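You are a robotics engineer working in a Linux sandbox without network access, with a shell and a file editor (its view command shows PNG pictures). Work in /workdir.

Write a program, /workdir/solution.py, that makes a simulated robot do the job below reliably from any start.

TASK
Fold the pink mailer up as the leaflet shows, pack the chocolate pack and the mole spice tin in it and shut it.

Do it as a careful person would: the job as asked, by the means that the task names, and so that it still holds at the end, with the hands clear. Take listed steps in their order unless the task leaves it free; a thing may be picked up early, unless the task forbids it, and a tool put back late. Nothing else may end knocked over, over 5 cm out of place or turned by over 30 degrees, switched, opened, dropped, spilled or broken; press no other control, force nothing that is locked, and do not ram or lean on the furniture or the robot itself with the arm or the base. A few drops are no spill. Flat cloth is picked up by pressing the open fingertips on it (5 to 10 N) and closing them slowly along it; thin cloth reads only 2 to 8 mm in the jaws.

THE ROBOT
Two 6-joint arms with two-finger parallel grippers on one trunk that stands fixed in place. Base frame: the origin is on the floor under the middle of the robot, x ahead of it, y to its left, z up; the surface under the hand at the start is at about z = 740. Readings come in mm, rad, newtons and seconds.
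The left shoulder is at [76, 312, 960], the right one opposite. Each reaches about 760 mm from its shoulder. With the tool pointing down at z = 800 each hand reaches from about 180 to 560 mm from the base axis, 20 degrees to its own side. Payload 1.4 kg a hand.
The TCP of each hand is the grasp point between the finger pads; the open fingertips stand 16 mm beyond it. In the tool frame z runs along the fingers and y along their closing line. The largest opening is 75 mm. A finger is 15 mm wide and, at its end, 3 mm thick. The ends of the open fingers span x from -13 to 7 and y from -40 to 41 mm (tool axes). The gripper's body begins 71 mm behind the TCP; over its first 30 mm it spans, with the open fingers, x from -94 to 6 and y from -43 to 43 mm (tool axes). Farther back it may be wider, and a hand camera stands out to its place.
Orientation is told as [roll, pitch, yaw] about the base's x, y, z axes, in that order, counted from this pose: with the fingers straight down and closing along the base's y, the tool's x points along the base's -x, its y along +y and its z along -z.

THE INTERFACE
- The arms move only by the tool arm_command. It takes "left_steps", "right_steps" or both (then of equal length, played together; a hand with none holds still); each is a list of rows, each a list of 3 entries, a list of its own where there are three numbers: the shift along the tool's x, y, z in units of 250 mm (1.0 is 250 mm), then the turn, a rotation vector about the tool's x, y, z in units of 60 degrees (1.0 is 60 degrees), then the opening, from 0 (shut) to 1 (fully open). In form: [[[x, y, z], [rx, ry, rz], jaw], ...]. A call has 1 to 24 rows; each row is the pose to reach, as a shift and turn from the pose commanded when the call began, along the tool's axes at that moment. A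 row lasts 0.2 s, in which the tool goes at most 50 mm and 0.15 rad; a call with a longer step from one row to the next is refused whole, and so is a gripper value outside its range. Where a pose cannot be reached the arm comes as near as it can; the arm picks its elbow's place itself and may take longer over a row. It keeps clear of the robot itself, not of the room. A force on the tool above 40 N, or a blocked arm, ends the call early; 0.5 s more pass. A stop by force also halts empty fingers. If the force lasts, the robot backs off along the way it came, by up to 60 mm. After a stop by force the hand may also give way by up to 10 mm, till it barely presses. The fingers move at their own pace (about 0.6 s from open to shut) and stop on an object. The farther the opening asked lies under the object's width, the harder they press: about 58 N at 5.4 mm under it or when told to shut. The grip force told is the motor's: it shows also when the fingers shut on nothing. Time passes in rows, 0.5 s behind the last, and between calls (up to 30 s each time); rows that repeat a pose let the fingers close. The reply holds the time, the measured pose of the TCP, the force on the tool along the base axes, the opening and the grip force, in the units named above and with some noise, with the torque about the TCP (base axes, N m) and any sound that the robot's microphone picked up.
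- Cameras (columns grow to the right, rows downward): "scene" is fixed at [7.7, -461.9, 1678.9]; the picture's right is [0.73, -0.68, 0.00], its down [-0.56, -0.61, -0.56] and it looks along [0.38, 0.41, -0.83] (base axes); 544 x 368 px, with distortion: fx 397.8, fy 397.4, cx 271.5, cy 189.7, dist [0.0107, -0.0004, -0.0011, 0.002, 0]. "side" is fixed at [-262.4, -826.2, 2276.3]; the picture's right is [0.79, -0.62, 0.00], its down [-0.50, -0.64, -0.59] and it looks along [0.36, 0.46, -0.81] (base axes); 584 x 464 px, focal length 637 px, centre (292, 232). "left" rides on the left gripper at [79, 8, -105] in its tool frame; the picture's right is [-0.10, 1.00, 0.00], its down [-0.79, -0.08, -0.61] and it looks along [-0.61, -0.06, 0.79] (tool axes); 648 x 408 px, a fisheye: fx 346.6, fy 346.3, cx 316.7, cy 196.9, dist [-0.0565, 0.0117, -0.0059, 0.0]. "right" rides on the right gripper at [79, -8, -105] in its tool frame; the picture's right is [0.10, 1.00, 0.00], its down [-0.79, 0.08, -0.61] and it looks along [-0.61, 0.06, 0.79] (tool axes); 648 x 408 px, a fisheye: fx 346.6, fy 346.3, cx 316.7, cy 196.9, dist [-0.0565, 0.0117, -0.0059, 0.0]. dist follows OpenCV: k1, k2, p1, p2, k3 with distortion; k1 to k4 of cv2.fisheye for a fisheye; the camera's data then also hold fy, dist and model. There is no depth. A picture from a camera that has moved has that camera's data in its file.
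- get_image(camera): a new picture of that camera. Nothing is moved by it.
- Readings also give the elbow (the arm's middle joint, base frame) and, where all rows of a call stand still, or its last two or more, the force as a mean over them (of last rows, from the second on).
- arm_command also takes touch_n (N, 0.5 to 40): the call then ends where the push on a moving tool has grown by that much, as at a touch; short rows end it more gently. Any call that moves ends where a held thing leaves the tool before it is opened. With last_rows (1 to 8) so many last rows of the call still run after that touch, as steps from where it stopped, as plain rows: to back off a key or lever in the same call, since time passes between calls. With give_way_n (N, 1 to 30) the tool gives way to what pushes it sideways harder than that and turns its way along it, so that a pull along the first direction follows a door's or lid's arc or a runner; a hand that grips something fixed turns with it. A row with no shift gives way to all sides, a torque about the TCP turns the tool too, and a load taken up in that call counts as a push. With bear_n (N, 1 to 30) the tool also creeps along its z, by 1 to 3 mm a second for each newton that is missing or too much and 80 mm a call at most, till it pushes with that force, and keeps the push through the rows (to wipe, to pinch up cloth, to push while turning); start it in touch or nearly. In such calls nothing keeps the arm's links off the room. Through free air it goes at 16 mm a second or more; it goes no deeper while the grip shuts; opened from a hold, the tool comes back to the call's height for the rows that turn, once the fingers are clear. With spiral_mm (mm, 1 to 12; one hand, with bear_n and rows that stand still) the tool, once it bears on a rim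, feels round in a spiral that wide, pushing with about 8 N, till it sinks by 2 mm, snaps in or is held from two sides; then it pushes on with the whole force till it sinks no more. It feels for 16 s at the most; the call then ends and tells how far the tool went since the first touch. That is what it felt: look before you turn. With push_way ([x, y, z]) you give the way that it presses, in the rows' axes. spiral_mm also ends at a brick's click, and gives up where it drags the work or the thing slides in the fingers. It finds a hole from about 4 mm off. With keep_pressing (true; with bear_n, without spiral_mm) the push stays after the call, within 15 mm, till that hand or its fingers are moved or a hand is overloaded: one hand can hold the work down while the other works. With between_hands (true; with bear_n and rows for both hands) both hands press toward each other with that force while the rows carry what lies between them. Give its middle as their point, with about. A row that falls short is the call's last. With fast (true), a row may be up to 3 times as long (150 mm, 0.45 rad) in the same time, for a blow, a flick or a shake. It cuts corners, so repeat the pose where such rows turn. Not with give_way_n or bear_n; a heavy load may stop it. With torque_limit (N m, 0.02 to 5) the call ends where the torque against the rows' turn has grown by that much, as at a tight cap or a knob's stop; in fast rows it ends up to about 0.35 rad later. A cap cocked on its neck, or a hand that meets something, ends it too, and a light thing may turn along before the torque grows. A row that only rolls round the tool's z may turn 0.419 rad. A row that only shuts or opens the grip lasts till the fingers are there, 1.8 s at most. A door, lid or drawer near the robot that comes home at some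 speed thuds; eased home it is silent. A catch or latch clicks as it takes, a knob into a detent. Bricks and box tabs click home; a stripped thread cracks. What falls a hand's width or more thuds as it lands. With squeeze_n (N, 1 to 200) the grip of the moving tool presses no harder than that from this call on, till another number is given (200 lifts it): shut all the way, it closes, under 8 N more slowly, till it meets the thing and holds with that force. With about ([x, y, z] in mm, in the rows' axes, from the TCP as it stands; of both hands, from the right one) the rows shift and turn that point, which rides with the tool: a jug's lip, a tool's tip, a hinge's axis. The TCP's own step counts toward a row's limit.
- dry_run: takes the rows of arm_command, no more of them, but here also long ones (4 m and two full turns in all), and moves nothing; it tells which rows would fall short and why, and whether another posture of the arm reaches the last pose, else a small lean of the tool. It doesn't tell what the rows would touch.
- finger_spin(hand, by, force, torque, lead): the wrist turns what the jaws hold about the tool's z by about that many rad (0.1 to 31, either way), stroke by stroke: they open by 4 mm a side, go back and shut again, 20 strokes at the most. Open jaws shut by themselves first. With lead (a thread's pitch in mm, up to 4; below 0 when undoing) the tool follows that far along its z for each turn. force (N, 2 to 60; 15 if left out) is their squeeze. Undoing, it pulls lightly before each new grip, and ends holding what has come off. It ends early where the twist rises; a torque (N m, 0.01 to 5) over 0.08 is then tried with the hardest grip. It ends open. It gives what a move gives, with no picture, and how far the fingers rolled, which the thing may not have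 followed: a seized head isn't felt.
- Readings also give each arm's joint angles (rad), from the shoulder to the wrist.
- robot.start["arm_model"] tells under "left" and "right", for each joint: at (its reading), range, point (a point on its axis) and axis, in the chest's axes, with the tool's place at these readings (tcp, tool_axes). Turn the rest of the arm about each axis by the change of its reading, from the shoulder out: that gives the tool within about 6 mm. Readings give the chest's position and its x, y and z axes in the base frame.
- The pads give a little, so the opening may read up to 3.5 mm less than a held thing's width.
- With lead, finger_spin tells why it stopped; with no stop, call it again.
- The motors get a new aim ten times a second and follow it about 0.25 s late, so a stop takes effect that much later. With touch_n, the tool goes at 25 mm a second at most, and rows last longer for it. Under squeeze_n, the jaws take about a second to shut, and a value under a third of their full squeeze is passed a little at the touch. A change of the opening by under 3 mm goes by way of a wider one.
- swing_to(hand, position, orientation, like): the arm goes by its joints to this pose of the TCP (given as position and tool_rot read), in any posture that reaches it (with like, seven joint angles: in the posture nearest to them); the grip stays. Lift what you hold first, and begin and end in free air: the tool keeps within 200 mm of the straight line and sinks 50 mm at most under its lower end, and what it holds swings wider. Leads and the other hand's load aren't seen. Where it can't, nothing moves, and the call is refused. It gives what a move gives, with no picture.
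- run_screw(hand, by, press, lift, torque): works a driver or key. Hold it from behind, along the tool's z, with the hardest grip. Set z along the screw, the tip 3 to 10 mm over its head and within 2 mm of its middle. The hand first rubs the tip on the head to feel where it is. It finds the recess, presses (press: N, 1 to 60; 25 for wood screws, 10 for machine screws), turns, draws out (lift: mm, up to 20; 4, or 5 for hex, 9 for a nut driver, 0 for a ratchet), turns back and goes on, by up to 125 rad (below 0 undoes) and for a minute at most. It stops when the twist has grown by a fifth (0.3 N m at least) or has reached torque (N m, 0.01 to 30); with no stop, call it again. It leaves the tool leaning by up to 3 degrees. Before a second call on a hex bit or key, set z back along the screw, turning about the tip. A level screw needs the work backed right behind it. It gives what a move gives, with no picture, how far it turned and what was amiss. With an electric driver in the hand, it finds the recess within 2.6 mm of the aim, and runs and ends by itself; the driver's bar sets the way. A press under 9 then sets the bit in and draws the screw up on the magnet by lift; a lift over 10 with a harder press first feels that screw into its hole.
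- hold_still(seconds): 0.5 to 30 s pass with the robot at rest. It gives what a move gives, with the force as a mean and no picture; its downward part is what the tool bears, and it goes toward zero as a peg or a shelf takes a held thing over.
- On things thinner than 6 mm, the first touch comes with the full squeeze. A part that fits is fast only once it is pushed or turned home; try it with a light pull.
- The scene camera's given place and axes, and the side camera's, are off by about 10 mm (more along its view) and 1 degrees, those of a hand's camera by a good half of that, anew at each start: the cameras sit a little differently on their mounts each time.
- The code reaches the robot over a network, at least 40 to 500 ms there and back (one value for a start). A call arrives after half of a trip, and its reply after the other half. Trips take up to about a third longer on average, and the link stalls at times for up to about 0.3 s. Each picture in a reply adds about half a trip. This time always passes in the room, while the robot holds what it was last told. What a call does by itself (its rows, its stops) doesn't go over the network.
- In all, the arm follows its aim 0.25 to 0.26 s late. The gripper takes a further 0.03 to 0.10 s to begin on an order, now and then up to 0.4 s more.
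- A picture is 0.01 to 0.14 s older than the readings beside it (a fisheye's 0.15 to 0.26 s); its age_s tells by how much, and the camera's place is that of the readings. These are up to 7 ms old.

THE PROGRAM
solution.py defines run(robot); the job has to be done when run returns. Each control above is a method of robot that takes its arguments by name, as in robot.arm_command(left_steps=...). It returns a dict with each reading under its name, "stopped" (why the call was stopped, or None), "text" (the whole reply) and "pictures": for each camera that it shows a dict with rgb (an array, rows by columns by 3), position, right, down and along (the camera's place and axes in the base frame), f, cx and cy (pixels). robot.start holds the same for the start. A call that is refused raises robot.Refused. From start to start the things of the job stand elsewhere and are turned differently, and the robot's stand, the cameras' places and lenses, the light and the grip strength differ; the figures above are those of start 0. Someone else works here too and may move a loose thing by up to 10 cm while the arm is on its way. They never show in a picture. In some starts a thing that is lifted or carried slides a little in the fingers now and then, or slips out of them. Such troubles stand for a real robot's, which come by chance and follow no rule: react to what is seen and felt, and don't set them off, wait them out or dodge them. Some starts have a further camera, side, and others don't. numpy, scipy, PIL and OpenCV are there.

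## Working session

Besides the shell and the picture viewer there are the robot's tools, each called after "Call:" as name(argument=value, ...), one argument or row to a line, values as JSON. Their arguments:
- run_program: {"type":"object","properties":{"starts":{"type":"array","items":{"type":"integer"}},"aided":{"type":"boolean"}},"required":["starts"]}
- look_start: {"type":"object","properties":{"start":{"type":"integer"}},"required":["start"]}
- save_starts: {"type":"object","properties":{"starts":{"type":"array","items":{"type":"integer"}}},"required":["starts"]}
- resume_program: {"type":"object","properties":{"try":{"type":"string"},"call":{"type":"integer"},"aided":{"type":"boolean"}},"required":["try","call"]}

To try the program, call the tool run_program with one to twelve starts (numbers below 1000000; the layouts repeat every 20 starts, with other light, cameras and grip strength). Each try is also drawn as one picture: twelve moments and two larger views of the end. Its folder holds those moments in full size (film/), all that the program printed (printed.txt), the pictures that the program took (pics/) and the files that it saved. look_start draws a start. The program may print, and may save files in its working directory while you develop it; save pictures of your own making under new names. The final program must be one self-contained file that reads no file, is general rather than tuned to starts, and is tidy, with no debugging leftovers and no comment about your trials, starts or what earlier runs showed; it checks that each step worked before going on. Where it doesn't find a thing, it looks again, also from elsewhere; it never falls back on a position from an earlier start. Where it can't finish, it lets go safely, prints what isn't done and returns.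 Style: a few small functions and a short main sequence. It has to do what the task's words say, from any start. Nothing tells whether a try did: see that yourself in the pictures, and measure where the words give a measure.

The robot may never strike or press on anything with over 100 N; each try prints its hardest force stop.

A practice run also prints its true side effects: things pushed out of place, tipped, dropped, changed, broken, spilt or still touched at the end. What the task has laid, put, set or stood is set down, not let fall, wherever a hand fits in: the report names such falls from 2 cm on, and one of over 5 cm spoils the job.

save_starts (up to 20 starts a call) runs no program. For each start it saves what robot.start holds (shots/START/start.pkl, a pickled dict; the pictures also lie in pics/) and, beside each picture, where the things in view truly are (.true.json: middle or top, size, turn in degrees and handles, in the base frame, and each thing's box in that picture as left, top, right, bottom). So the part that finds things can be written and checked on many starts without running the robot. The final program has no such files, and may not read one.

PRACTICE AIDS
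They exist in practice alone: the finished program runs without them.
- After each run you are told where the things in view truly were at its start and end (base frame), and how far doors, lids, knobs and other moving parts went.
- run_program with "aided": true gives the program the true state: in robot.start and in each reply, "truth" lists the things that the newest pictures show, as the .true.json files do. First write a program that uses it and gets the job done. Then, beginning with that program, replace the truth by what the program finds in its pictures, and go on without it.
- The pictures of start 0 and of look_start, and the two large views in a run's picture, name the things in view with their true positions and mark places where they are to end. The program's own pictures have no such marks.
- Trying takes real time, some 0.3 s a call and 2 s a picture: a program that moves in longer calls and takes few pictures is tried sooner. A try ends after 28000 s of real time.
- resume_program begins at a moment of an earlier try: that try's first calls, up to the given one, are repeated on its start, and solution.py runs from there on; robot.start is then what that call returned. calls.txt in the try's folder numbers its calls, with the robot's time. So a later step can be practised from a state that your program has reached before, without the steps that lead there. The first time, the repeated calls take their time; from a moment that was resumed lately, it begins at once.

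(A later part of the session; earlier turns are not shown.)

View /workdir/pics/all_scene.png

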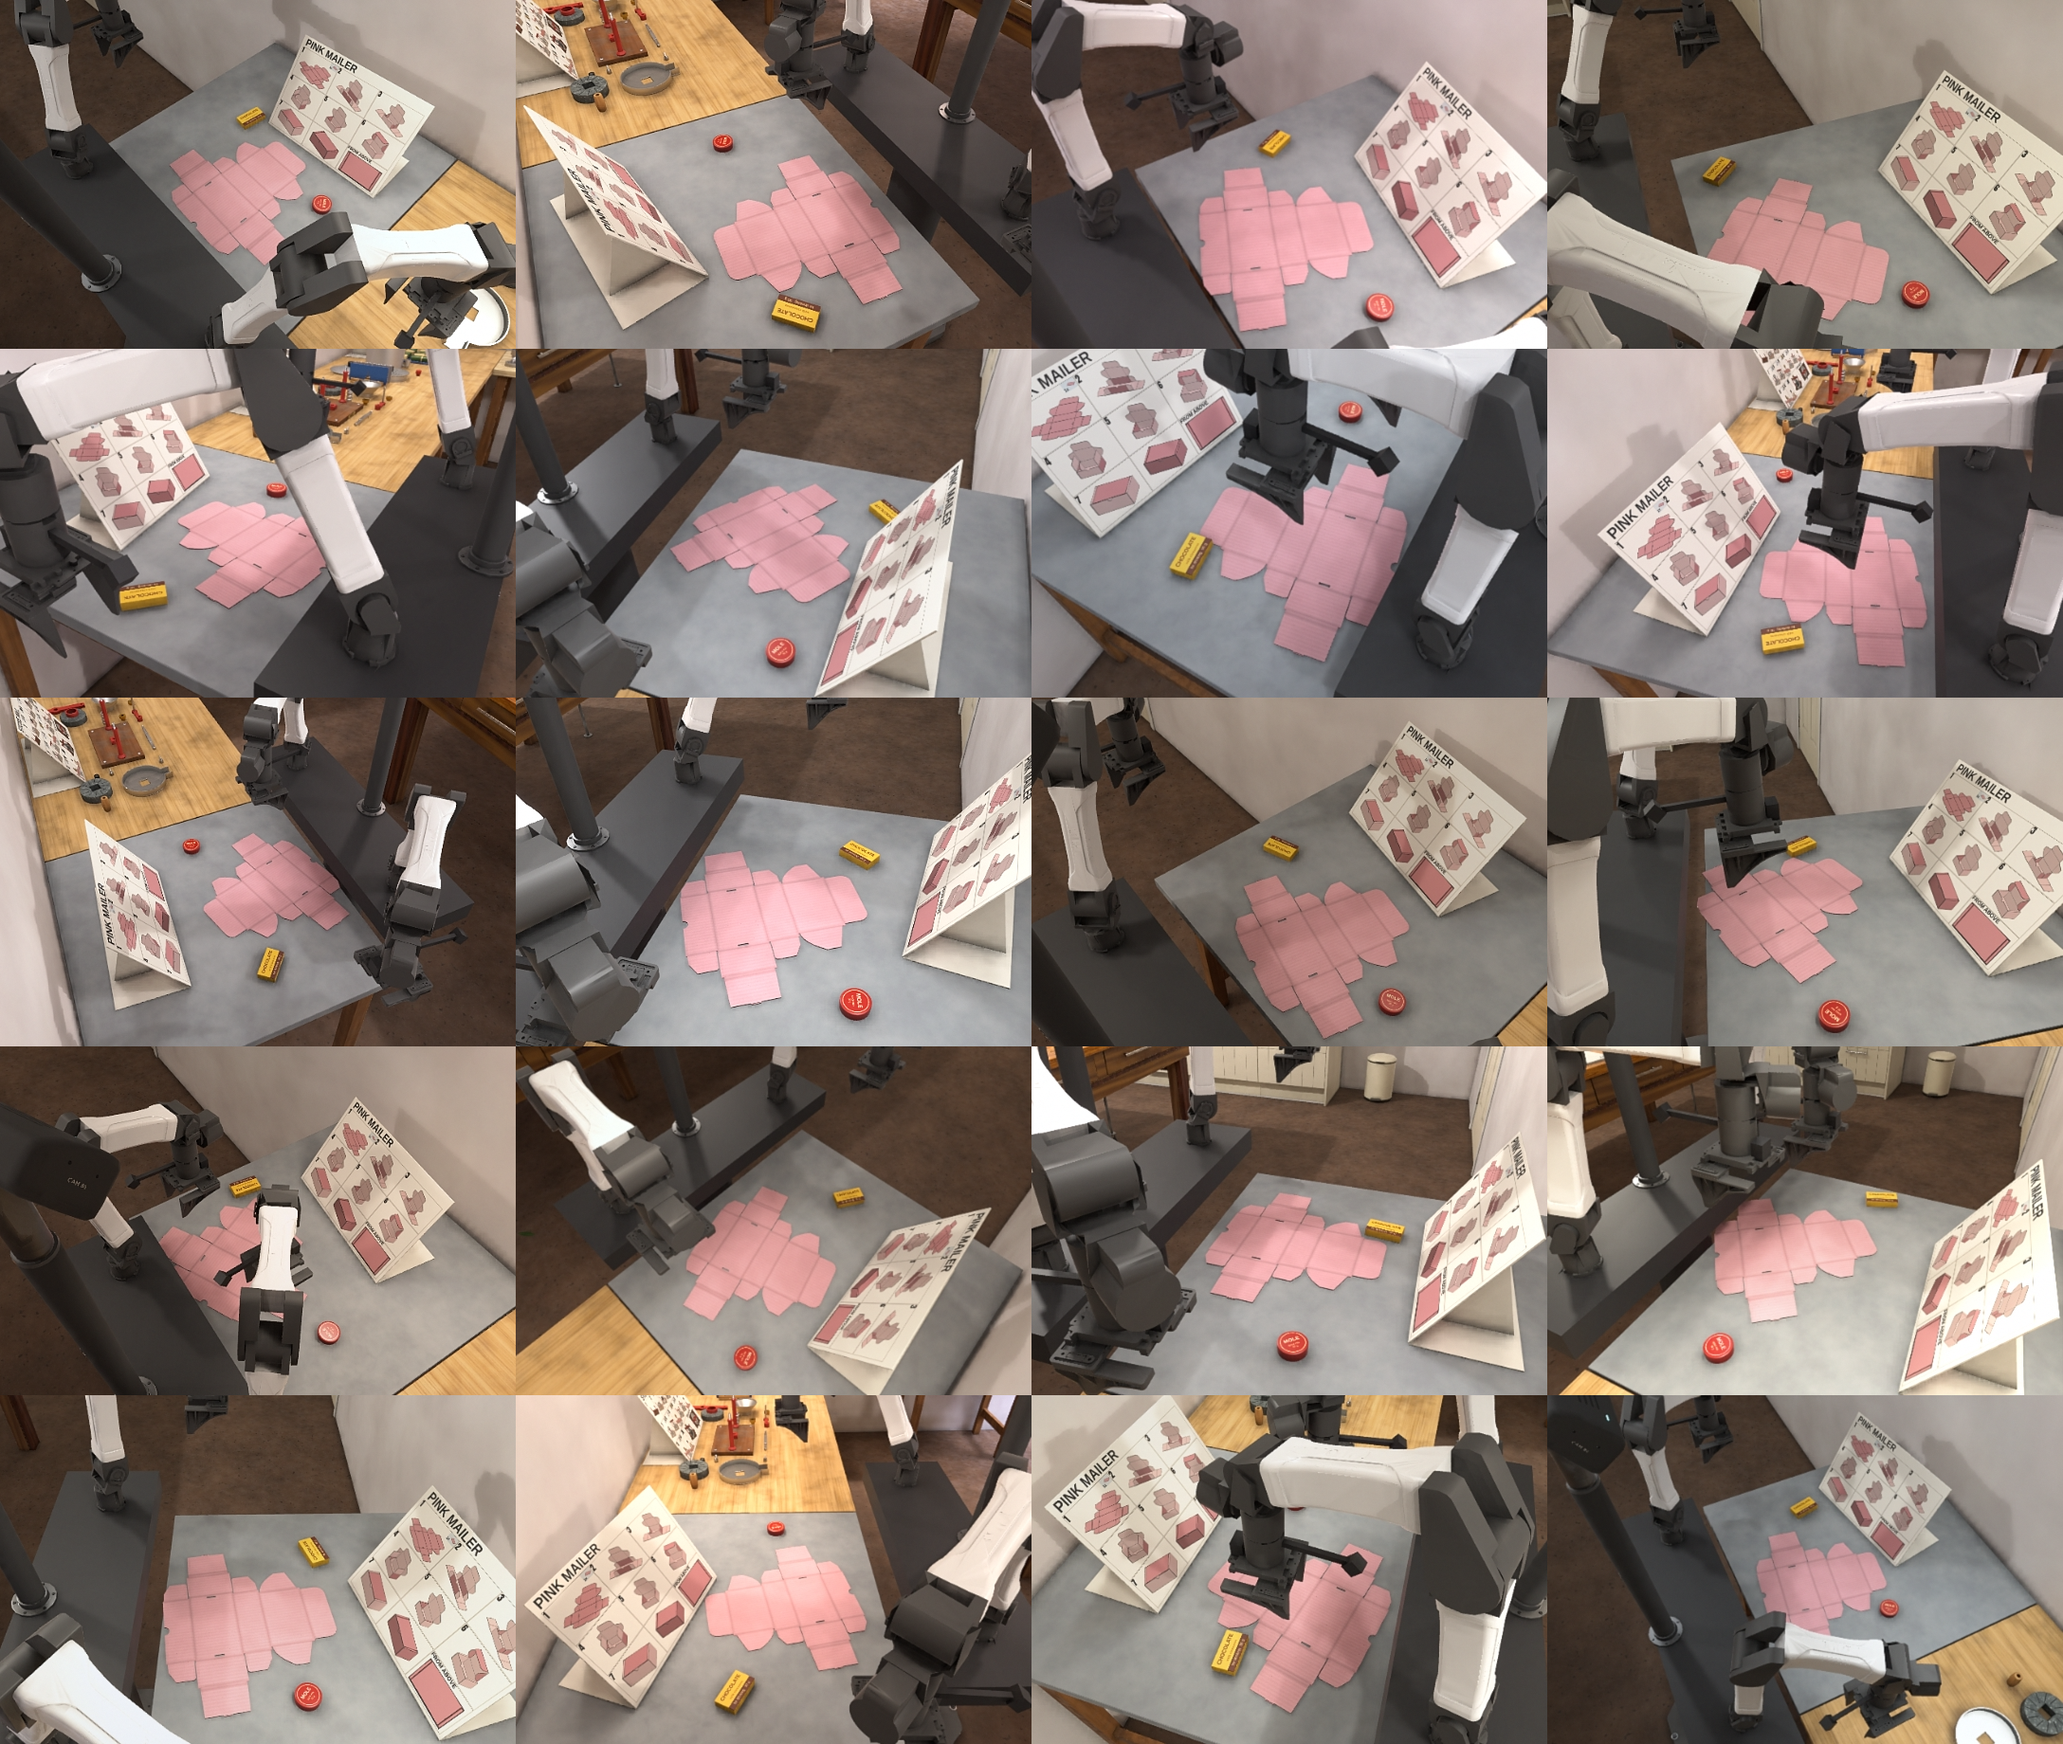

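View /workdir/pics/a.png

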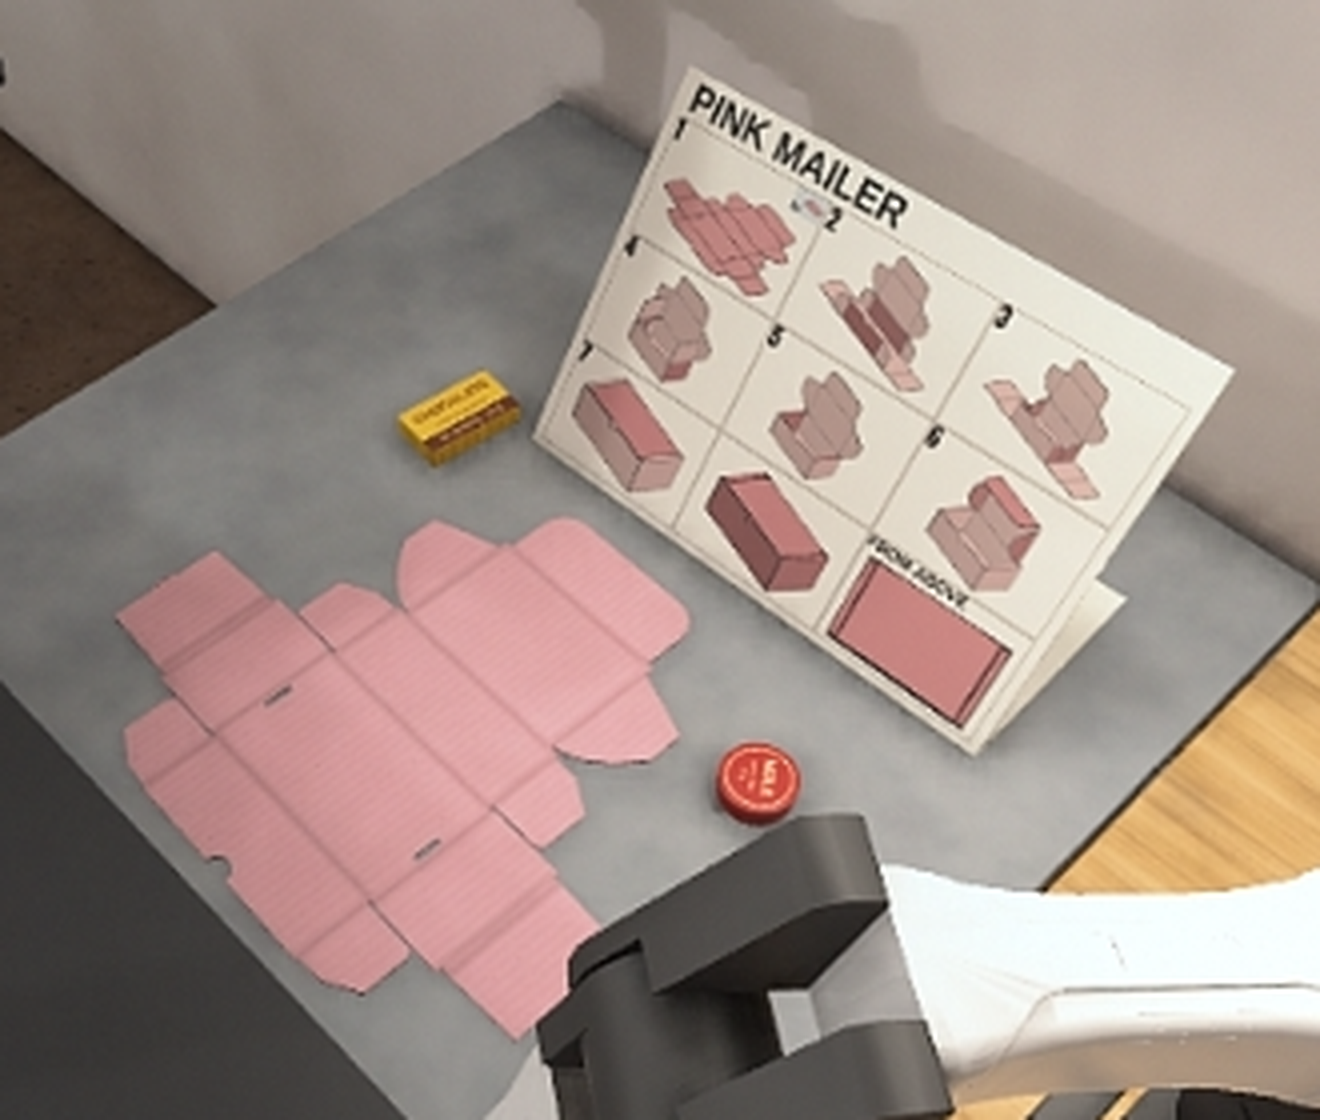

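```bash
cd /workdir; pip list 2>/dev/null; which gcc g++ cc; python3 -c "
import json,glob,numpy as np
acc={}
for s in range(20):
    th={}
    for f in glob.glob(f'shots/{s}/pics/*.true.json'):
        for t in json.load(open(f))['things']: th[t['name']]=t
    m=th['pink mailer']; c=np.array(m['centre'][:2]); 
    # refine yaw from pivots
    a=np.radians(m['yaw']+90); R=np.array([[np.cos(a),np.sin(a)],[-np.sin(a),np.cos(a)]])
    for n,t in th.items():
        if 'pivot' in t and 'mailer' in n:
            acc.setdefault(n,[]).append(np.r_[R@(np.array(t['pivot'][:2])-c),R@(np.array(t['centre'][:2])-c),R@np.array(t['axis'][:2]),t['now'],t['shut_open']])
for n,v in sorted(acc.items()): print(n,len(v),np.round(np.mean(v,0),1), np.round(np.std(v,0)[[0,1,6]],1))
"
cat > solution.py <<'EOF'
import numpy as np, os, sys, time, pickle
from scipy.spatial.transform import Rotation as Rot
D=np.diag([-1.,1,-1])
def Rof(rpy): return Rot.from_euler('xyz',rpy).as_matrix()@D
def run(robot):
    print(os.getcwd(), os.listdir('.'), os.path.exists('/workdir/shots'), [a for a in dir(robot) if not a.startswith('_')])
    s=robot.start
    cmd={h:(np.array(s[h+'_position']),Rof(s[h+'_tool_rot'])) for h in ('left','right')}
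    def go(h,p,rpy,jaw=1):
        p=np.array(p,float); R=Rof(np.radians(rpy))
        p0,R0=cmd[h]
        rv=Rot.from_matrix(R0.T@R).as_rotvec(); d=R0.T@(p-p0)
        n=int(max(np.linalg.norm(d)/35,np.linalg.norm(rv)/.12))+1
        rows=[[list(d*k/n/250),list(rv*k/n/(np.pi/3)),jaw] for k in range(1,n+1)]
        t=time.time()
        r=robot.arm_command(**{h+'_steps':rows})
        cmd[h]=(p,R)
        print('cmd',p,rpy,'took',time.time()-t, list(r['pictures']))
        print(r['text'])
        return r
    r=go('left',[380,60,900],[0,0,0])
    print({k:v for k,v in r.items() if k not in('pictures','text')})
    r=robot.get_image(camera='left'); print(r['text'], r.keys())
    go('left',[520,0,900],[0,-30,0])
    robot.get_image(camera='left')
    go('left',[330,100,800],[0,15,0])
    robot.get_image(camera='left')
    go('left',[330,150,900],[-45,0,0])
    go('right',[330,-100,900],[0,0,90])
    robot.get_image(camera='right')
    robot.get_image(camera='scene')
EOF
```

```text
pink mailer back wall 12 [51.4  0.1 83.2 -0.4 -0.  -1.   0.  90.   0. ] [0.5 0.5 0. ]
pink mailer front wall 10 [-51.5   0.2 -82.5   0.2   0.    1.    0.   90.    0. ] [0.5 0.2 0. ]
pink mailer left back ear 13 [ 83.8  84.9  81.6 107.4   1.   -0.    0.   90.    0. ] [0.6 0.6 0. ]
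pink mailer left front ear 14 [-83.7  84.9 -81.3 107.7   1.   -0.    0.   90.    0. ] [0.6 0.5 0. ]
pink mailer left inner wall 14 [  0.2 158.1   0.3 188.7   1.   -0.    0.   90.    0. ] [0.8 0.4 0. ]
pink mailer left lid wing 5 [163.1  76.3 164.9  99.2   1.   -0.    0.   90.    0. ] [0.8 0.7 0. ]
pink mailer left outer wall 16 [ 0.00e+00  8.82e+01  1.00e-01  1.20e+02  1.00e+00 -0.00e+00  0.00e+00
  9.00e+01  0.00e+00] [0.6 0.3 0. ]
pink mailer left wall top 15 [  0.2 151.3   0.2 154.9   1.   -0.    0.   90.    0. ] [0.9 0.4 0. ]
pink mailer lid 7 [114.7  -0.2 164.6  -0.2  -0.   -1.    0.   90.    0. ] [0.4 0.6 0. ]
pink mailer right back ear 11 [  83.8  -84.9   81.6 -107.5   -1.     0.     0.    90.     0. ] [0.6 0.7 0. ]
pink mailer right front ear 13 [ -83.7  -84.9  -81.6 -107.4   -1.     0.     0.    90.     0. ] [0.6 0.5 0. ]
pink mailer right inner wall 16 [ 2.000e-01 -1.582e+02  1.000e-01 -1.889e+02 -1.000e+00  0.000e+00
  0.000e+00  9.000e+01  0.000e+00] [0.7 0.4 0. ]
pink mailer right lid wing 9 [162.9 -77.1 164.5 -99.9  -1.    0.    0.   90.    0. ] [0.6 0.8 0. ]
pink mailer right outer wall 14 [ 1.000e-01 -8.830e+01  1.000e-01 -1.201e+02 -1.000e+00  0.000e+00
  0.000e+00  9.000e+01  0.000e+00] [0.6 0.3 0. ]
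pink mailer right wall top 16 [   0.2 -151.4    0.2 -154.9   -1.     0.     0.    90.     0. ] [0.7 0.3 0. ]
pink mailer tuck flap 3 [ 2.143e+02  7.000e-01  2.422e+02  1.000e-01 -0.000e+00 -1.000e+00
  0.000e+00  9.000e+01  0.000e+00] [0.6 1.6 0. ]which: no gcc in (/usr/local/sbin:/usr/local/bin:/usr/sbin:/usr/bin:/sbin:/bin)
which: no g++ in (/usr/local/sbin:/usr/local/bin:/usr/sbin:/usr/bin:/sbin:/bin)
which: no cc in (/usr/local/sbin:/usr/local/bin:/usr/sbin:/usr/bin:/sbin:/bin)
```

Call:
run_program(
  starts=[0],
  aided=true,
)

```text
start 0: the program ran to its end; ended at 18 s after 10 calls; force stops 0; side effects: none; picture: runs/002_start0/film.png
truly, at the start (base frame, mm): pink mailer middle [318.0, 10.0, 741.0], turned -92.0 degrees; chocolate pack middle [591.0, 195.0, 750.0], turned -7.0 degrees; pink mailer inside top [322.0, 10.0, 743.0], turned -92.0 degrees; mole spice tin middle [509.0, -191.0, 750.0], turned -144.0 degrees; masa trough middle [531.0, -632.0, 752.0], turned -82.0 degrees; pink mailer left inner wall middle [323.0, 199.0, 741.0], turned to -0.0 degrees (shut 90.0, open 0.0); pink mailer right inner wall middle [313.0, -179.0, 741.0], turned to -0.0 degrees (shut 90.0, open 0.0); crank grip middle [705.0, -535.0, 767.0], turned -90.0 degrees; pink mailer left wall top middle [323.0, 165.0, 741.0], turned to -0.0 degrees (shut 90.0, open 0.0); pink mailer right wall top middle [314.0, -145.0, 741.0], turned to -0.0 degrees (shut 90.0, open 0.0); pink mailer left outer wall middle [322.0, 130.0, 741.0], turned to -0.0 degrees (shut 90.0, open 0.0)
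truly, at the end (base frame, mm): pink mailer middle [318.0, 10.0, 741.0], turned -92.0 degrees; chocolate pack middle [591.0, 195.0, 750.0], turned -7.0 degrees; pink mailer inside top [322.0, 10.0, 743.0], turned -92.0 degrees; mole spice tin middle [509.0, -191.0, 750.0], turned -144.0 degrees; pink mailer left wall top middle [323.0, 165.0, 741.0], turned to -0.0 degrees (shut 90.0, open 0.0); pink mailer right outer wall middle [315.0, -110.0, 741.0], turned to -0.0 degrees (shut 90.0, open 0.0); pink mailer left outer wall middle [322.0, 130.0, 741.0], turned to -0.0 degrees (shut 90.0, open 0.0); pink mailer right wall top middle [314.0, -145.0, 741.0], turned to -0.0 degrees (shut 90.0, open 0.0); pink mailer left inner wall middle [323.0, 199.0, 741.0], turned to -0.0 degrees (shut 90.0, open 0.0); pink mailer right back ear middle [397.0, -100.0, 741.0], turned to 0.0 degrees (shut 90.0, open 0.0); pink mailer right inner wall middle [313.0, -179.0, 741.0], turned to -0.0 degrees (shut 90.0, open 0.0); pink mailer left back ear middle [403.0, 115.0, 741.0], turned to 0.0 degrees (shut 90.0, open 0.0); pink mailer left front ear middle [240.0, 120.0, 741.0], turned to -0.0 degrees (shut 90.0, open 0.0); pink mailer right front ear middle [234.0, -95.0, 741.0], turned to -0.0 degrees (shut 90.0, open 0.0); pink mailer back wall middle [401.0, 8.0, 741.0], turned to -0.0 degrees (shut 90.0, open 0.0); pink mailer front wall middle [236.0, 12.0, 741.0], turned to 0.0 degrees (shut 90.0, open 0.0)
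truly, parts that move: pink mailer left inner wall turns from 90 (shut) to 0 (open) degrees: -0 at the start, -0 to -0 on the way, -0 at the end; pink mailer right inner wall turns from 90 (shut) to 0 (open) degrees: -0 at the start, -0 to -0 on the way, -0 at the end; pink mailer left wall top turns from 90 (shut) to 0 (open) degrees: -0 at the start, -0 to -0 on the way, -0 at the end; pink mailer right wall top turns from 90 (shut) to 0 (open) degrees: -0 at the start, -0 to -0 on the way, -0 at the end; pink mailer left outer wall turns from 90 (shut) to 0 (open) degrees: -0 at the start, -0 to -0 on the way, -0 at the end; pink mailer back wall turns from 90 (shut) to 0 (open) degrees: -0 at the start, -0 to -0 on the way, -0 at the end; pink mailer left back ear turns from 90 (shut) to 0 (open) degrees: 0 at the start, 0 to 0 on the way, 0 at the end; pink mailer left lid wing turns from 90 (shut) to 0 (open) degrees: 0 at the start, 0 to 0 on the way, 0 at the end
 1.0]]
cmd [330. 100. 800.] [0, 15, 0] took 1.993140697479248 []
t: 9.5
left_position: [331.6, 100.6, 803.2]
left_tool_rot: [0.005, 0.251, 0.003]
left_wrist_force: [-0.5, 0.5, 0.7]
left_wrist_torque: [0.02, -0.03, 0.03]
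left_opening: 75.3
left_gripper_force: 0.2
left_joint angles: [0.511, 0.773, 0.0, 1.55, 1.04, 1.452, 0.503]
left_elbow: [236.1, 201.6, 1148.5]
right_position: [331.3, -520.2, 952.8]
right_tool_rot: [-0.012, -0.002, -0.004]
right_wrist_force: [-0.5, 0.0, -0.1]
right_wrist_torque: [-0.01, -0.01, 0.03]
right_opening: 75.0
right_gripper_force: 0.0
right_joint angles: [-0.607, 0.431, 0.0, 1.405, 1.297, 1.58, -0.602]
right_elbow: [164.1, -376.8, 1201.4]
left joints allow a turn about the tool's z of: [2.618, -1.571]
chest position: [-0.1, -0.0, 960.0]
chest axes: [[1.0, 0.0, 0.0], [0.0, 1.0, 0.0], [0.0, 0.0, 1.0]]
cmd [330. 150. 900.] [-45, 0, 0] took 1.6754570007324219 []
t: 12.5
left_position: [328.6, 150.1, 899.0]
left_tool_rot: [-0.778, 0.007, 0.004]
left_wrist_force: [-2.7, -0.9, -1.0]
left_wrist_torque: [0.08, 0.01, 0.03]
left_opening: 75.3
left_gripper_force: 0.0
left_joint angles: [0.105, 0.262, 0.0, 2.065, 0.717, 0.798, 0.152]
left_elbow: [149.6, 290.0, 1215.2]
right_position: [331.4, -520.2, 952.8]
right_tool_rot: [-0.012, -0.002, -0.004]
right_wrist_force: [0.8, -0.7, 0.7]
right_wrist_torque: [0.0, 0.0, -0.03]
right_opening: 75.0
right_gripper_force: 0.1
right_joint angles: [-0.606, 0.431, 0.0, 1.405, 1.297, 1.58, -0.602]
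right_elbow: [164.1, -376.8, 1201.4]
left joints allow a turn about the tool's z of: [2.269, -1.92]
chest position: [-0.1, -0.0, 960.0]
chest axes: [[1.0, 0.0, 0.0], [0.0, 1.0, 0.0], [0.0, 0.0, 1.0]]
cmd [ 330. -100.  900.] [0, 0, 90] took 2.667987823486328 []
t: 16.2
left_position: [329.1, 150.2, 899.2]
left_tool_rot: [-0.779, 0.005, 0.004]
left_wrist_force: [-0.1, -0.3, -0.9]
left_wrist_torque: [0.06, 0.04, -0.01]
left_opening: 75.3
left_gripper_force: 0.0
left_joint angles: [0.105, 0.262, 0.0, 2.063, 0.716, 0.798, 0.15]
left_elbow: [149.6, 290.0, 1215.2]
right_position: [328.4, -98.4, 898.9]
right_tool_rot: [0.0, -0.003, 1.566]
right_wrist_force: [-3.2, -3.9, -1.0]
right_wrist_torque: [0.03, 0.02, -0.01]
right_opening: 75.0
right_gripper_force: 0.1
right_joint angles: [0.738, 0.387, 0.0, 1.684, 1.068, 1.567, -0.827]
right_elbow: [147.8, -219.4, 1202.7]
right joints allow a turn about the tool's z of: [2.967, -1.222]
chest position: [-0.1, -0.0, 960.0]
chest axes: [[1.0, 0.0, 0.0], [0.0, 1.0, 0.0], [0.0, 0.0, 1.0]]
```

```bash
cd /workdir; ls -R runs/002_start0; cat runs/002_start0/calls.txt | cut -c1-300; head -c 3500 runs/002_start0/printed.txt; python3 -c "
import importlib
for m in ['mujoco','matplotlib','numba','torch','sklearn','skimage','cv2','scipy']:
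    try: print(m, importlib.import_module(m).__version__)
    except Exception as e: print(m,'no')
"
```

```text
runs/002_start0:
calls.txt
film
film.png
pics
printed.txt
solution.py

runs/002_start0/film:
00_0s.png
01_0s.png
02_6s.png
03_6s.png
04_6s.png
05_13s.png
06_13s.png
07_17s.png
08_17s.png
09_17s.png
10_18s.png
11_18s.png

runs/002_start0/pics:
000_left.json
000_left.png
000_right.json
000_right.png
000_scene.json
000_scene.png
000_side.json
000_side.png
002_left.json
002_left.png
005_left.json
005_left.png
007_left.json
007_left.png
011_right.json
011_right.png
012_scene.json
012_scene.png
1 3.6 s arm_command
2 4.1 s get_image
3 6.4 s arm_command
4 6.9 s get_image
5 9.5 s arm_command
6 9.9 s get_image
7 12.5 s arm_command
8 16.2 s arm_command
9 16.6 s get_image
10 17.3 s get_image
/workdir/runs/002_start0 ['.link', 'solution.py', 'printed.txt', 'pics'] True ['Refused', 'start']
cmd [380.  60. 900.] [0, 0, 0] took 3.096952438354492 []
t: 3.6
left_position: [379.5, 58.5, 901.0]
left_tool_rot: [-0.005, -0.003, -0.003]
left_wrist_force: [-3.1, 3.4, -0.1]
left_wrist_torque: [-0.03, -0.04, -0.01]
left_opening: 75.3
left_gripper_force: 0.1
left_joint angles: [0.585, 0.672, 0.0, 1.241, 1.223, 1.567, 0.583]
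left_elbow: [213.4, 197.1, 1166.8]
right_position: [331.3, -520.3, 952.8]
right_tool_rot: [-0.012, -0.002, -0.005]
right_wrist_force: [-0.3, 0.2, 0.7]
right_wrist_torque: [0.01, 0.01, 0.01]
right_opening: 75.0
right_gripper_force: 0.0
right_joint angles: [-0.607, 0.431, 0.0, 1.405, 1.297, 1.58, -0.602]
right_elbow: [164.1, -376.8, 1201.4]
left joints allow a turn about the tool's z of: [2.793, -1.396]
chest position: [-0.1, -0.0, 960.0]
chest axes: [[1.0, 0.0, 0.0], [0.0, 1.0, 0.0], [0.0, 0.0, 1.0]]
{'stopped': None, 't': 3.6, 'left_position': [379.5, 58.5, 901.0], 'left_tool_rot': [-0.005, -0.003, -0.003], 'left_wrist_force': [-3.1, 3.4, -0.1], 'left_wrist_torque': [-0.03, -0.04, -0.01], 'left_opening': 75.3, 'left_gripper_force': 0.1, 'left_joint angles': [0.585, 0.672, 0.0, 1.241, 1.223, 1.567, 0.583], 'left_elbow': [213.4, 197.1, 1166.8], 'right_position': [331.3, -520.3, 952.8], 'right_tool_rot': [-0.012, -0.002, -0.005], 'right_wrist_force': [-0.3, 0.2, 0.7], 'right_wrist_torque': [0.01, 0.01, 0.01], 'right_opening': 75.0, 'right_gripper_force': 0.0, 'right_joint angles': [-0.607, 0.431, 0.0, 1.405, 1.297, 1.58, -0.602], 'right_elbow': [164.1, -376.8, 1201.4], "left joints allow a turn about the tool's z of": [2.793, -1.396], 'chest position': [-0.1, -0.0, 960.0], 'chest axes': [[1.0, 0.0, 0.0], [0.0, 1.0, 0.0], [0.0, 0.0, 1.0]], 'truth': [{'name': 'pink mailer', 'centre': [318.0, 10.0, 741.0], 'size': [176.0, 103.0, 3.0], 'yaw': -92.0, 'tilt': 0, 'foot_top_z': [740.0, 743.0]}, {'name': 'chocolate pack', 'centre': [591.0, 195.0, 750.0], 'size': [85.0, 48.0, 20.0], 'yaw': -7.0, 'tilt': 0, 'foot_top_z': [740.0, 760.0]}, {'name': 'pink mailer inside', 'top': [322.0, 10.0, 743.0], 'size': [132.0, 76.0], 'yaw': -92.0}, {'name': 'mole spice tin', 'centre': [509.0, -191.0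, 750.0], 'size': [55.0, 55.0, 20.0], 'yaw': -144.0, 'tilt': 0, 'foot_top_z': [740.0, 760.0]}, {'name': 'pink mailer back wall', 'centre': [401.0, 8.0, 741.0], 'moves': 'turns', 'axis': [-0.03, -1.0, 0.0], 'pivot': [370.0, 9.0, 741.0], 'now': -0.0, 'shut_open': [90.0, 0.0]}, {'name': 'pink mailer left back ear', 'centre': [403.0, 115.0, 741.0], 'handles': [[399.0, 132.0, 741.0]], 'moves': 'turns', 'axis': [1.0, -0.03, 0.0], 'pivot': [404.0, 93.0, 741.0], 'now': 0.0, 'shut_open': [90.0, 0.0]}, {'name': 'pink mailer left outer wall', 'centre': [322.0, 130.0, 741.0], 'moves': 'turns', 'axis': [1.0, -0.03, 0.0], 'pivot': [321.0, 98.0, 741.0], 'now': -0.0, 'shut_open': [90.0, 0.0]}, {'name': 'pink mailer left lid wing', 'centre': [485.0, 106.0, 741.0], 'handles': [[496.0, 128.0, 741.0]], 'moves': 'turns', 'axis': [1.0, -0.03, 0.0], 'pivot': [483.0, 83.0, 741.0], 'now': 0.0, 'shut_open': [90.0, 0.0]}, {'name': 'pink mailer lid', 'centre': [483.0, 6.0, 741.0], 'moves': 'turns', 'axis': [-0.03, -1.0, 0.0], 'pivot': [433.0, 7.0, 741.0], 'now': -0.0, 'shut_open': [90.0, 0.0]}, {'name': 'pink mailer left wall top', 'centre': [323.0, 165.0, 741.0], 'moves': 'turns', 'axis': [1.0, -0.03, 0.0], 'pivot': [322.0, 161.0, 741.0], 'now': -0.0, 'shut_open': [90.0, 0.0]}, {mujoco 3.10.0
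matplotlib no
numba no
torch no
sklearn no
skimage no
cv2 4.12.0
scipy 1.16.1
```

```bash
cd /workdir; cat > mont.py <<'EOF'
import sys
from PIL import Image
# usage: mont.py out cols scale files...
out,cols,sc=sys.argv[1],int(sys.argv[2]),float(sys.argv[3])
ims=[Image.open(f).convert('RGB') for f in sys.argv[4:]]
ims=[i.resize((int(i.width*sc),int(i.height*sc)),Image.LANCZOS) for i in ims]
w=max(i.width for i in ims);h=max(i.height for i in ims)
W=Image.new('RGB',(w*cols,h*((len(ims)+cols-1)//cols)))
for k,i in enumerate(ims): W.paste(i,(w*(k%cols),h*(k//cols)))
W.save(out)
EOF
python3 mont.py pics/a.png 2 1.4 runs/002_start0/pics/{002_left,007_left,011_right,012_scene}.png; python3 -c "
from PIL import Image
Image.open('runs/002_start0/pics/005_left.png').rotate(180).resize((1620,1020),Image.LANCZOS).save('pics/b.png')"
```

```text
(no output)
```

View /workdir/pics/a.png

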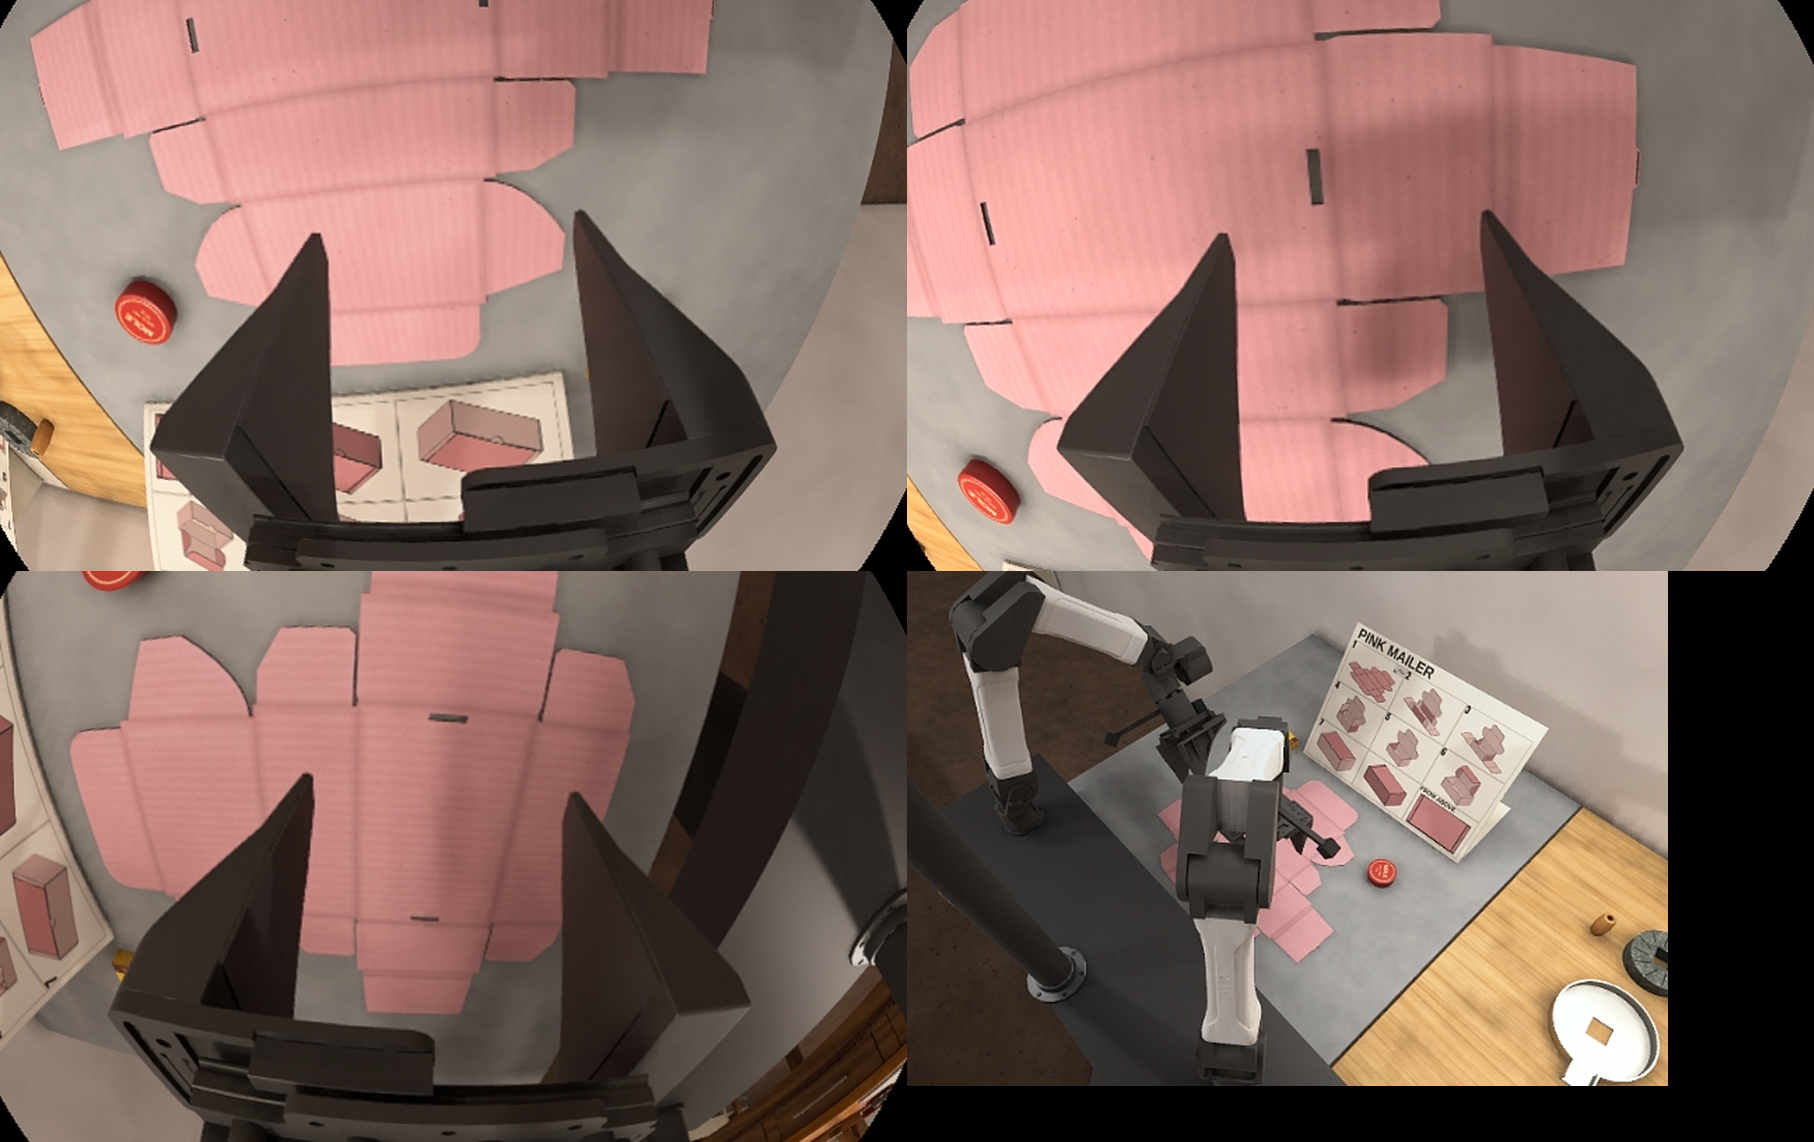

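View /workdir/pics/b.png

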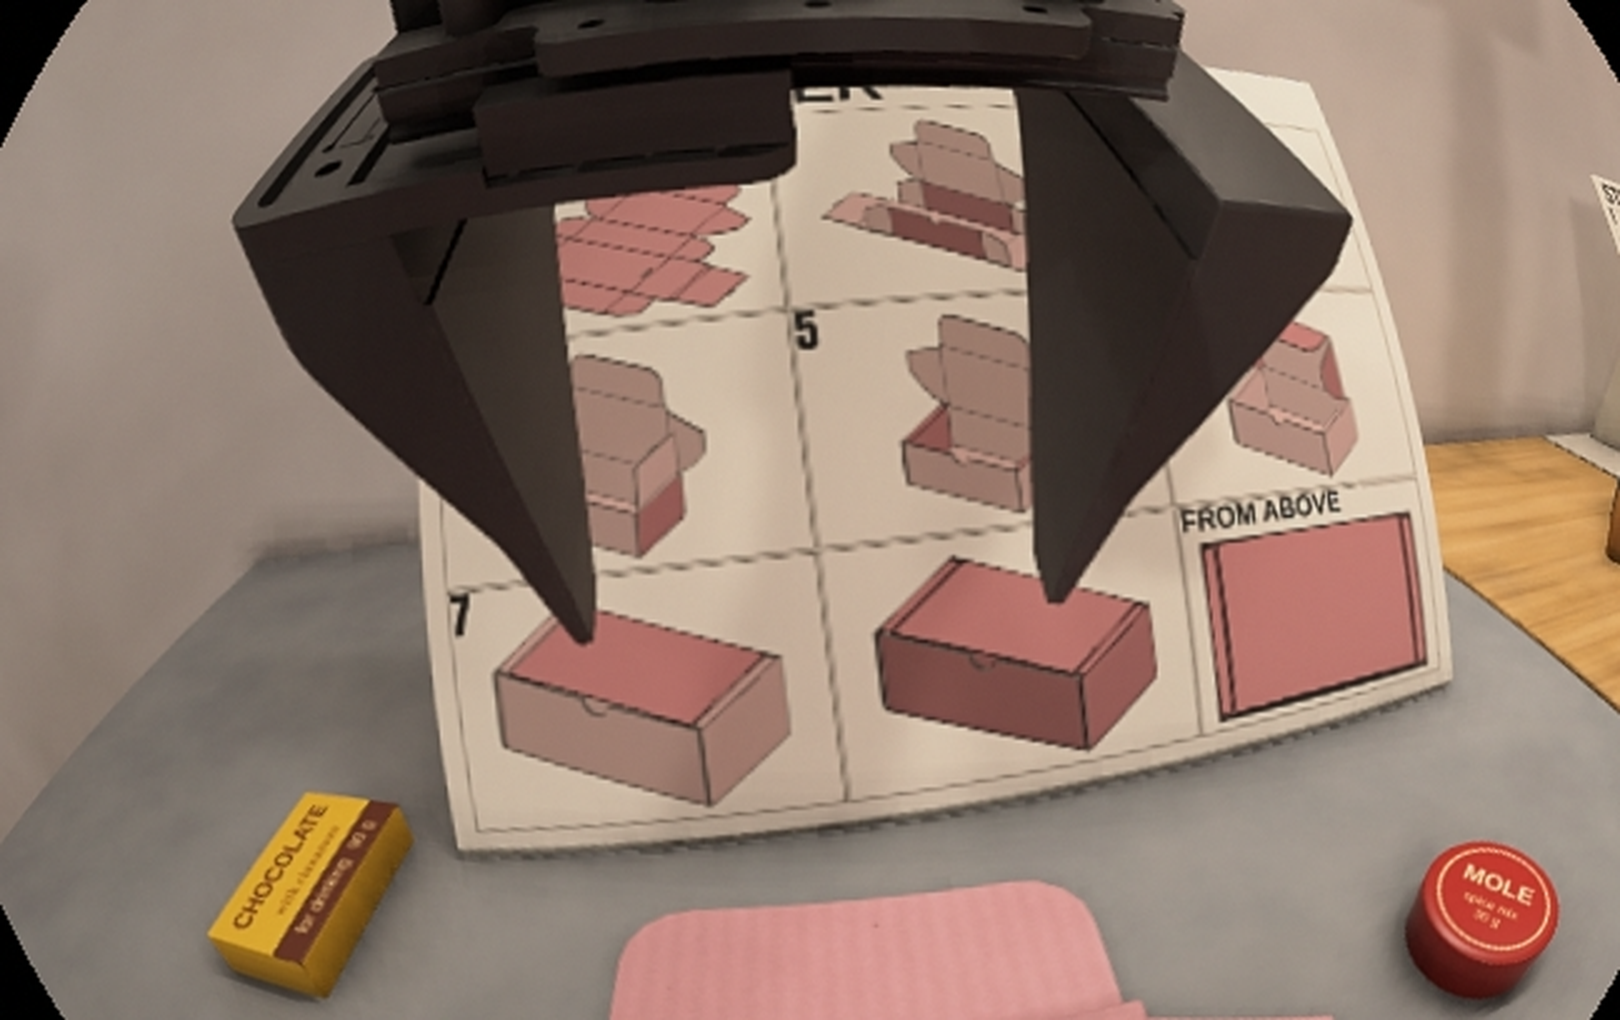

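```bash
mkdir -p /workdir/dev; cd /workdir; cat > dev/geo.py <<'EOF'
import numpy as np, cv2, json
from scipy.spatial.transform import Rotation as Rot
from PIL import Image
np.set_printoptions(precision=2,suppress=True,linewidth=160)
D=np.diag([-1.,1,-1])
def Rof(rpy): return Rot.from_euler('xyz',rpy).as_matrix()@D
def Rdeg(r,p,y): return Rof(np.radians([r,p,y]))
def rpy_of(R): return np.degrees(Rot.from_matrix(R@D).as_euler('xyz'))
def loadpic(path):
    path=path.replace('.png','')
    d=json.load(open(path+'.json')); d['rgb']=np.array(Image.open(path+'.png').convert('RGB'))
    return d
def camR(p):
    R=np.array([p['right'],p['down'],p['along']],float).T
    u,_,vt=np.linalg.svd(R); return u@vt
def proj_c(p,X):
    X=np.asarray(X,float); x,y,z=X[...,0],X[...,1],X[...,2]
    fy=p.get('fy',p['f']); k=p.get('dist')
    if p.get('model')=='fisheye':
        r=np.hypot(x,y)+1e-12; t=np.arctan2(r,z); t2=t*t
        s=t*(1+t2*(k[0]+t2*(k[1]+t2*(k[2]+t2*k[3]))))/r
        a,b=x*s,y*s
    else:
        a,b=x/z,y/z
        if k is not None:
            r2=a*a+b*b; s=1+r2*(k[0]+r2*(k[1]+r2*k[4]))
            a,b=a*s+2*k[2]*a*b+k[3]*(r2+2*a*a), b*s+k[2]*(r2+2*b*b)+2*k[3]*a*b
    return np.stack([p['f']*a+p['cx'],fy*b+p['cy']],-1)
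def proj(p,X): return proj_c(p,(np.asarray(X,float)-np.array(p['position']))@camR(p))
def ray_c(p,uv):
    uv=np.asarray(uv,float); fy=p.get('fy',p['f']); k=p.get('dist')
    a=(uv[...,0]-p['cx'])/p['f']; b=(uv[...,1]-p['cy'])/fy
    if p.get('model')=='fisheye':
        d=np.hypot(a,b)+1e-12; t=d.copy()
        for _ in range(12):
            t2=t*t; t=d/(1+t2*(k[0]+t2*(k[1]+t2*(k[2]+t2*k[3]))))
        s=np.sin(t)/d
        return np.stack([a*s,b*s,np.cos(t)],-1)
    x,y=a,b
    if k is not None:
        for _ in range(6):
            r2=x*x+y*y; s=1+r2*(k[0]+r2*(k[1]+r2*k[4]))
            x,y=(a-2*k[2]*x*y-k[3]*(r2+2*x*x))/s,(b-k[2]*(r2+2*y*y)-2*k[3]*x*y)/s
    v=np.stack([x,y,np.ones_like(x)],-1); return v/np.linalg.norm(v,axis=-1,keepdims=True)
EOF
cat > solution.py <<'EOF'
import sys; sys.path.insert(0,'/workdir/dev')
from geo import *
def run(robot):
    s=robot.start
    cmd={h:(np.array(s[h+'_position']),Rof(s[h+'_tool_rot'])) for h in ('left','right')}
    def go(h,p,rpy,jaw=1):
        p=np.array(p,float); R=Rof(np.radians(rpy))
        p0,R0=cmd[h]
        rv=Rot.from_matrix(R0.T@R).as_rotvec(); d=R0.T@(p-p0)
        n=int(max(np.linalg.norm(d)/35,np.linalg.norm(rv)/.12))+1
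        rows=[[list(d*k/n/250),list(rv*k/n/(np.pi/3)),jaw] for k in range(1,n+1)]
        r=robot.arm_command(**{h+'_steps':rows})
        cmd[h]=(p,R)
        print(h,p,rpy,r[h+'_position'],np.degrees(r[h+'_tool_rot']),r[h+'_opening'],r['stopped'])
        return r
    go('left',[480,40,900],[0,-55,0]); robot.get_image(camera='left')
    go('left',[520,60,960],[0,-55,0]); robot.get_image(camera='left')
    go('left',[420,10,980],[0,10,0]); robot.get_image(camera='left')
    go('left',[350,10,900],[0,20,0]); robot.get_image(camera='left')
    go('left',[480,10,900],[0,10,0]); robot.get_image(camera='left')
    go('left',[330,80,830],[0,0,-90]); robot.get_image(camera='left')
    go('left',[300,10,790],[0,0,0]); robot.get_image(camera='left')
    for j in (.66,.33,0):
        go('left',[300,10,790],[0,0,0],j); robot.get_image(camera='left')
    go('left',[350,100,850],[0,0,0],0)
    go('right',[380,-60,900],[50,0,0]);
    go('right',[350,-40,880],[0,-60,90]); robot.get_image(camera='right')
    go('left',[350,100,850],[0,0,-90],0); robot.get_image(camera='right')
    go('left',[350,100,850],[0,0,-90],1); robot.get_image(camera='right')
    go('left',[350,100,850],[0,0,0],1); robot.get_image(camera='right')
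EOF
```

```text
(no output)
```

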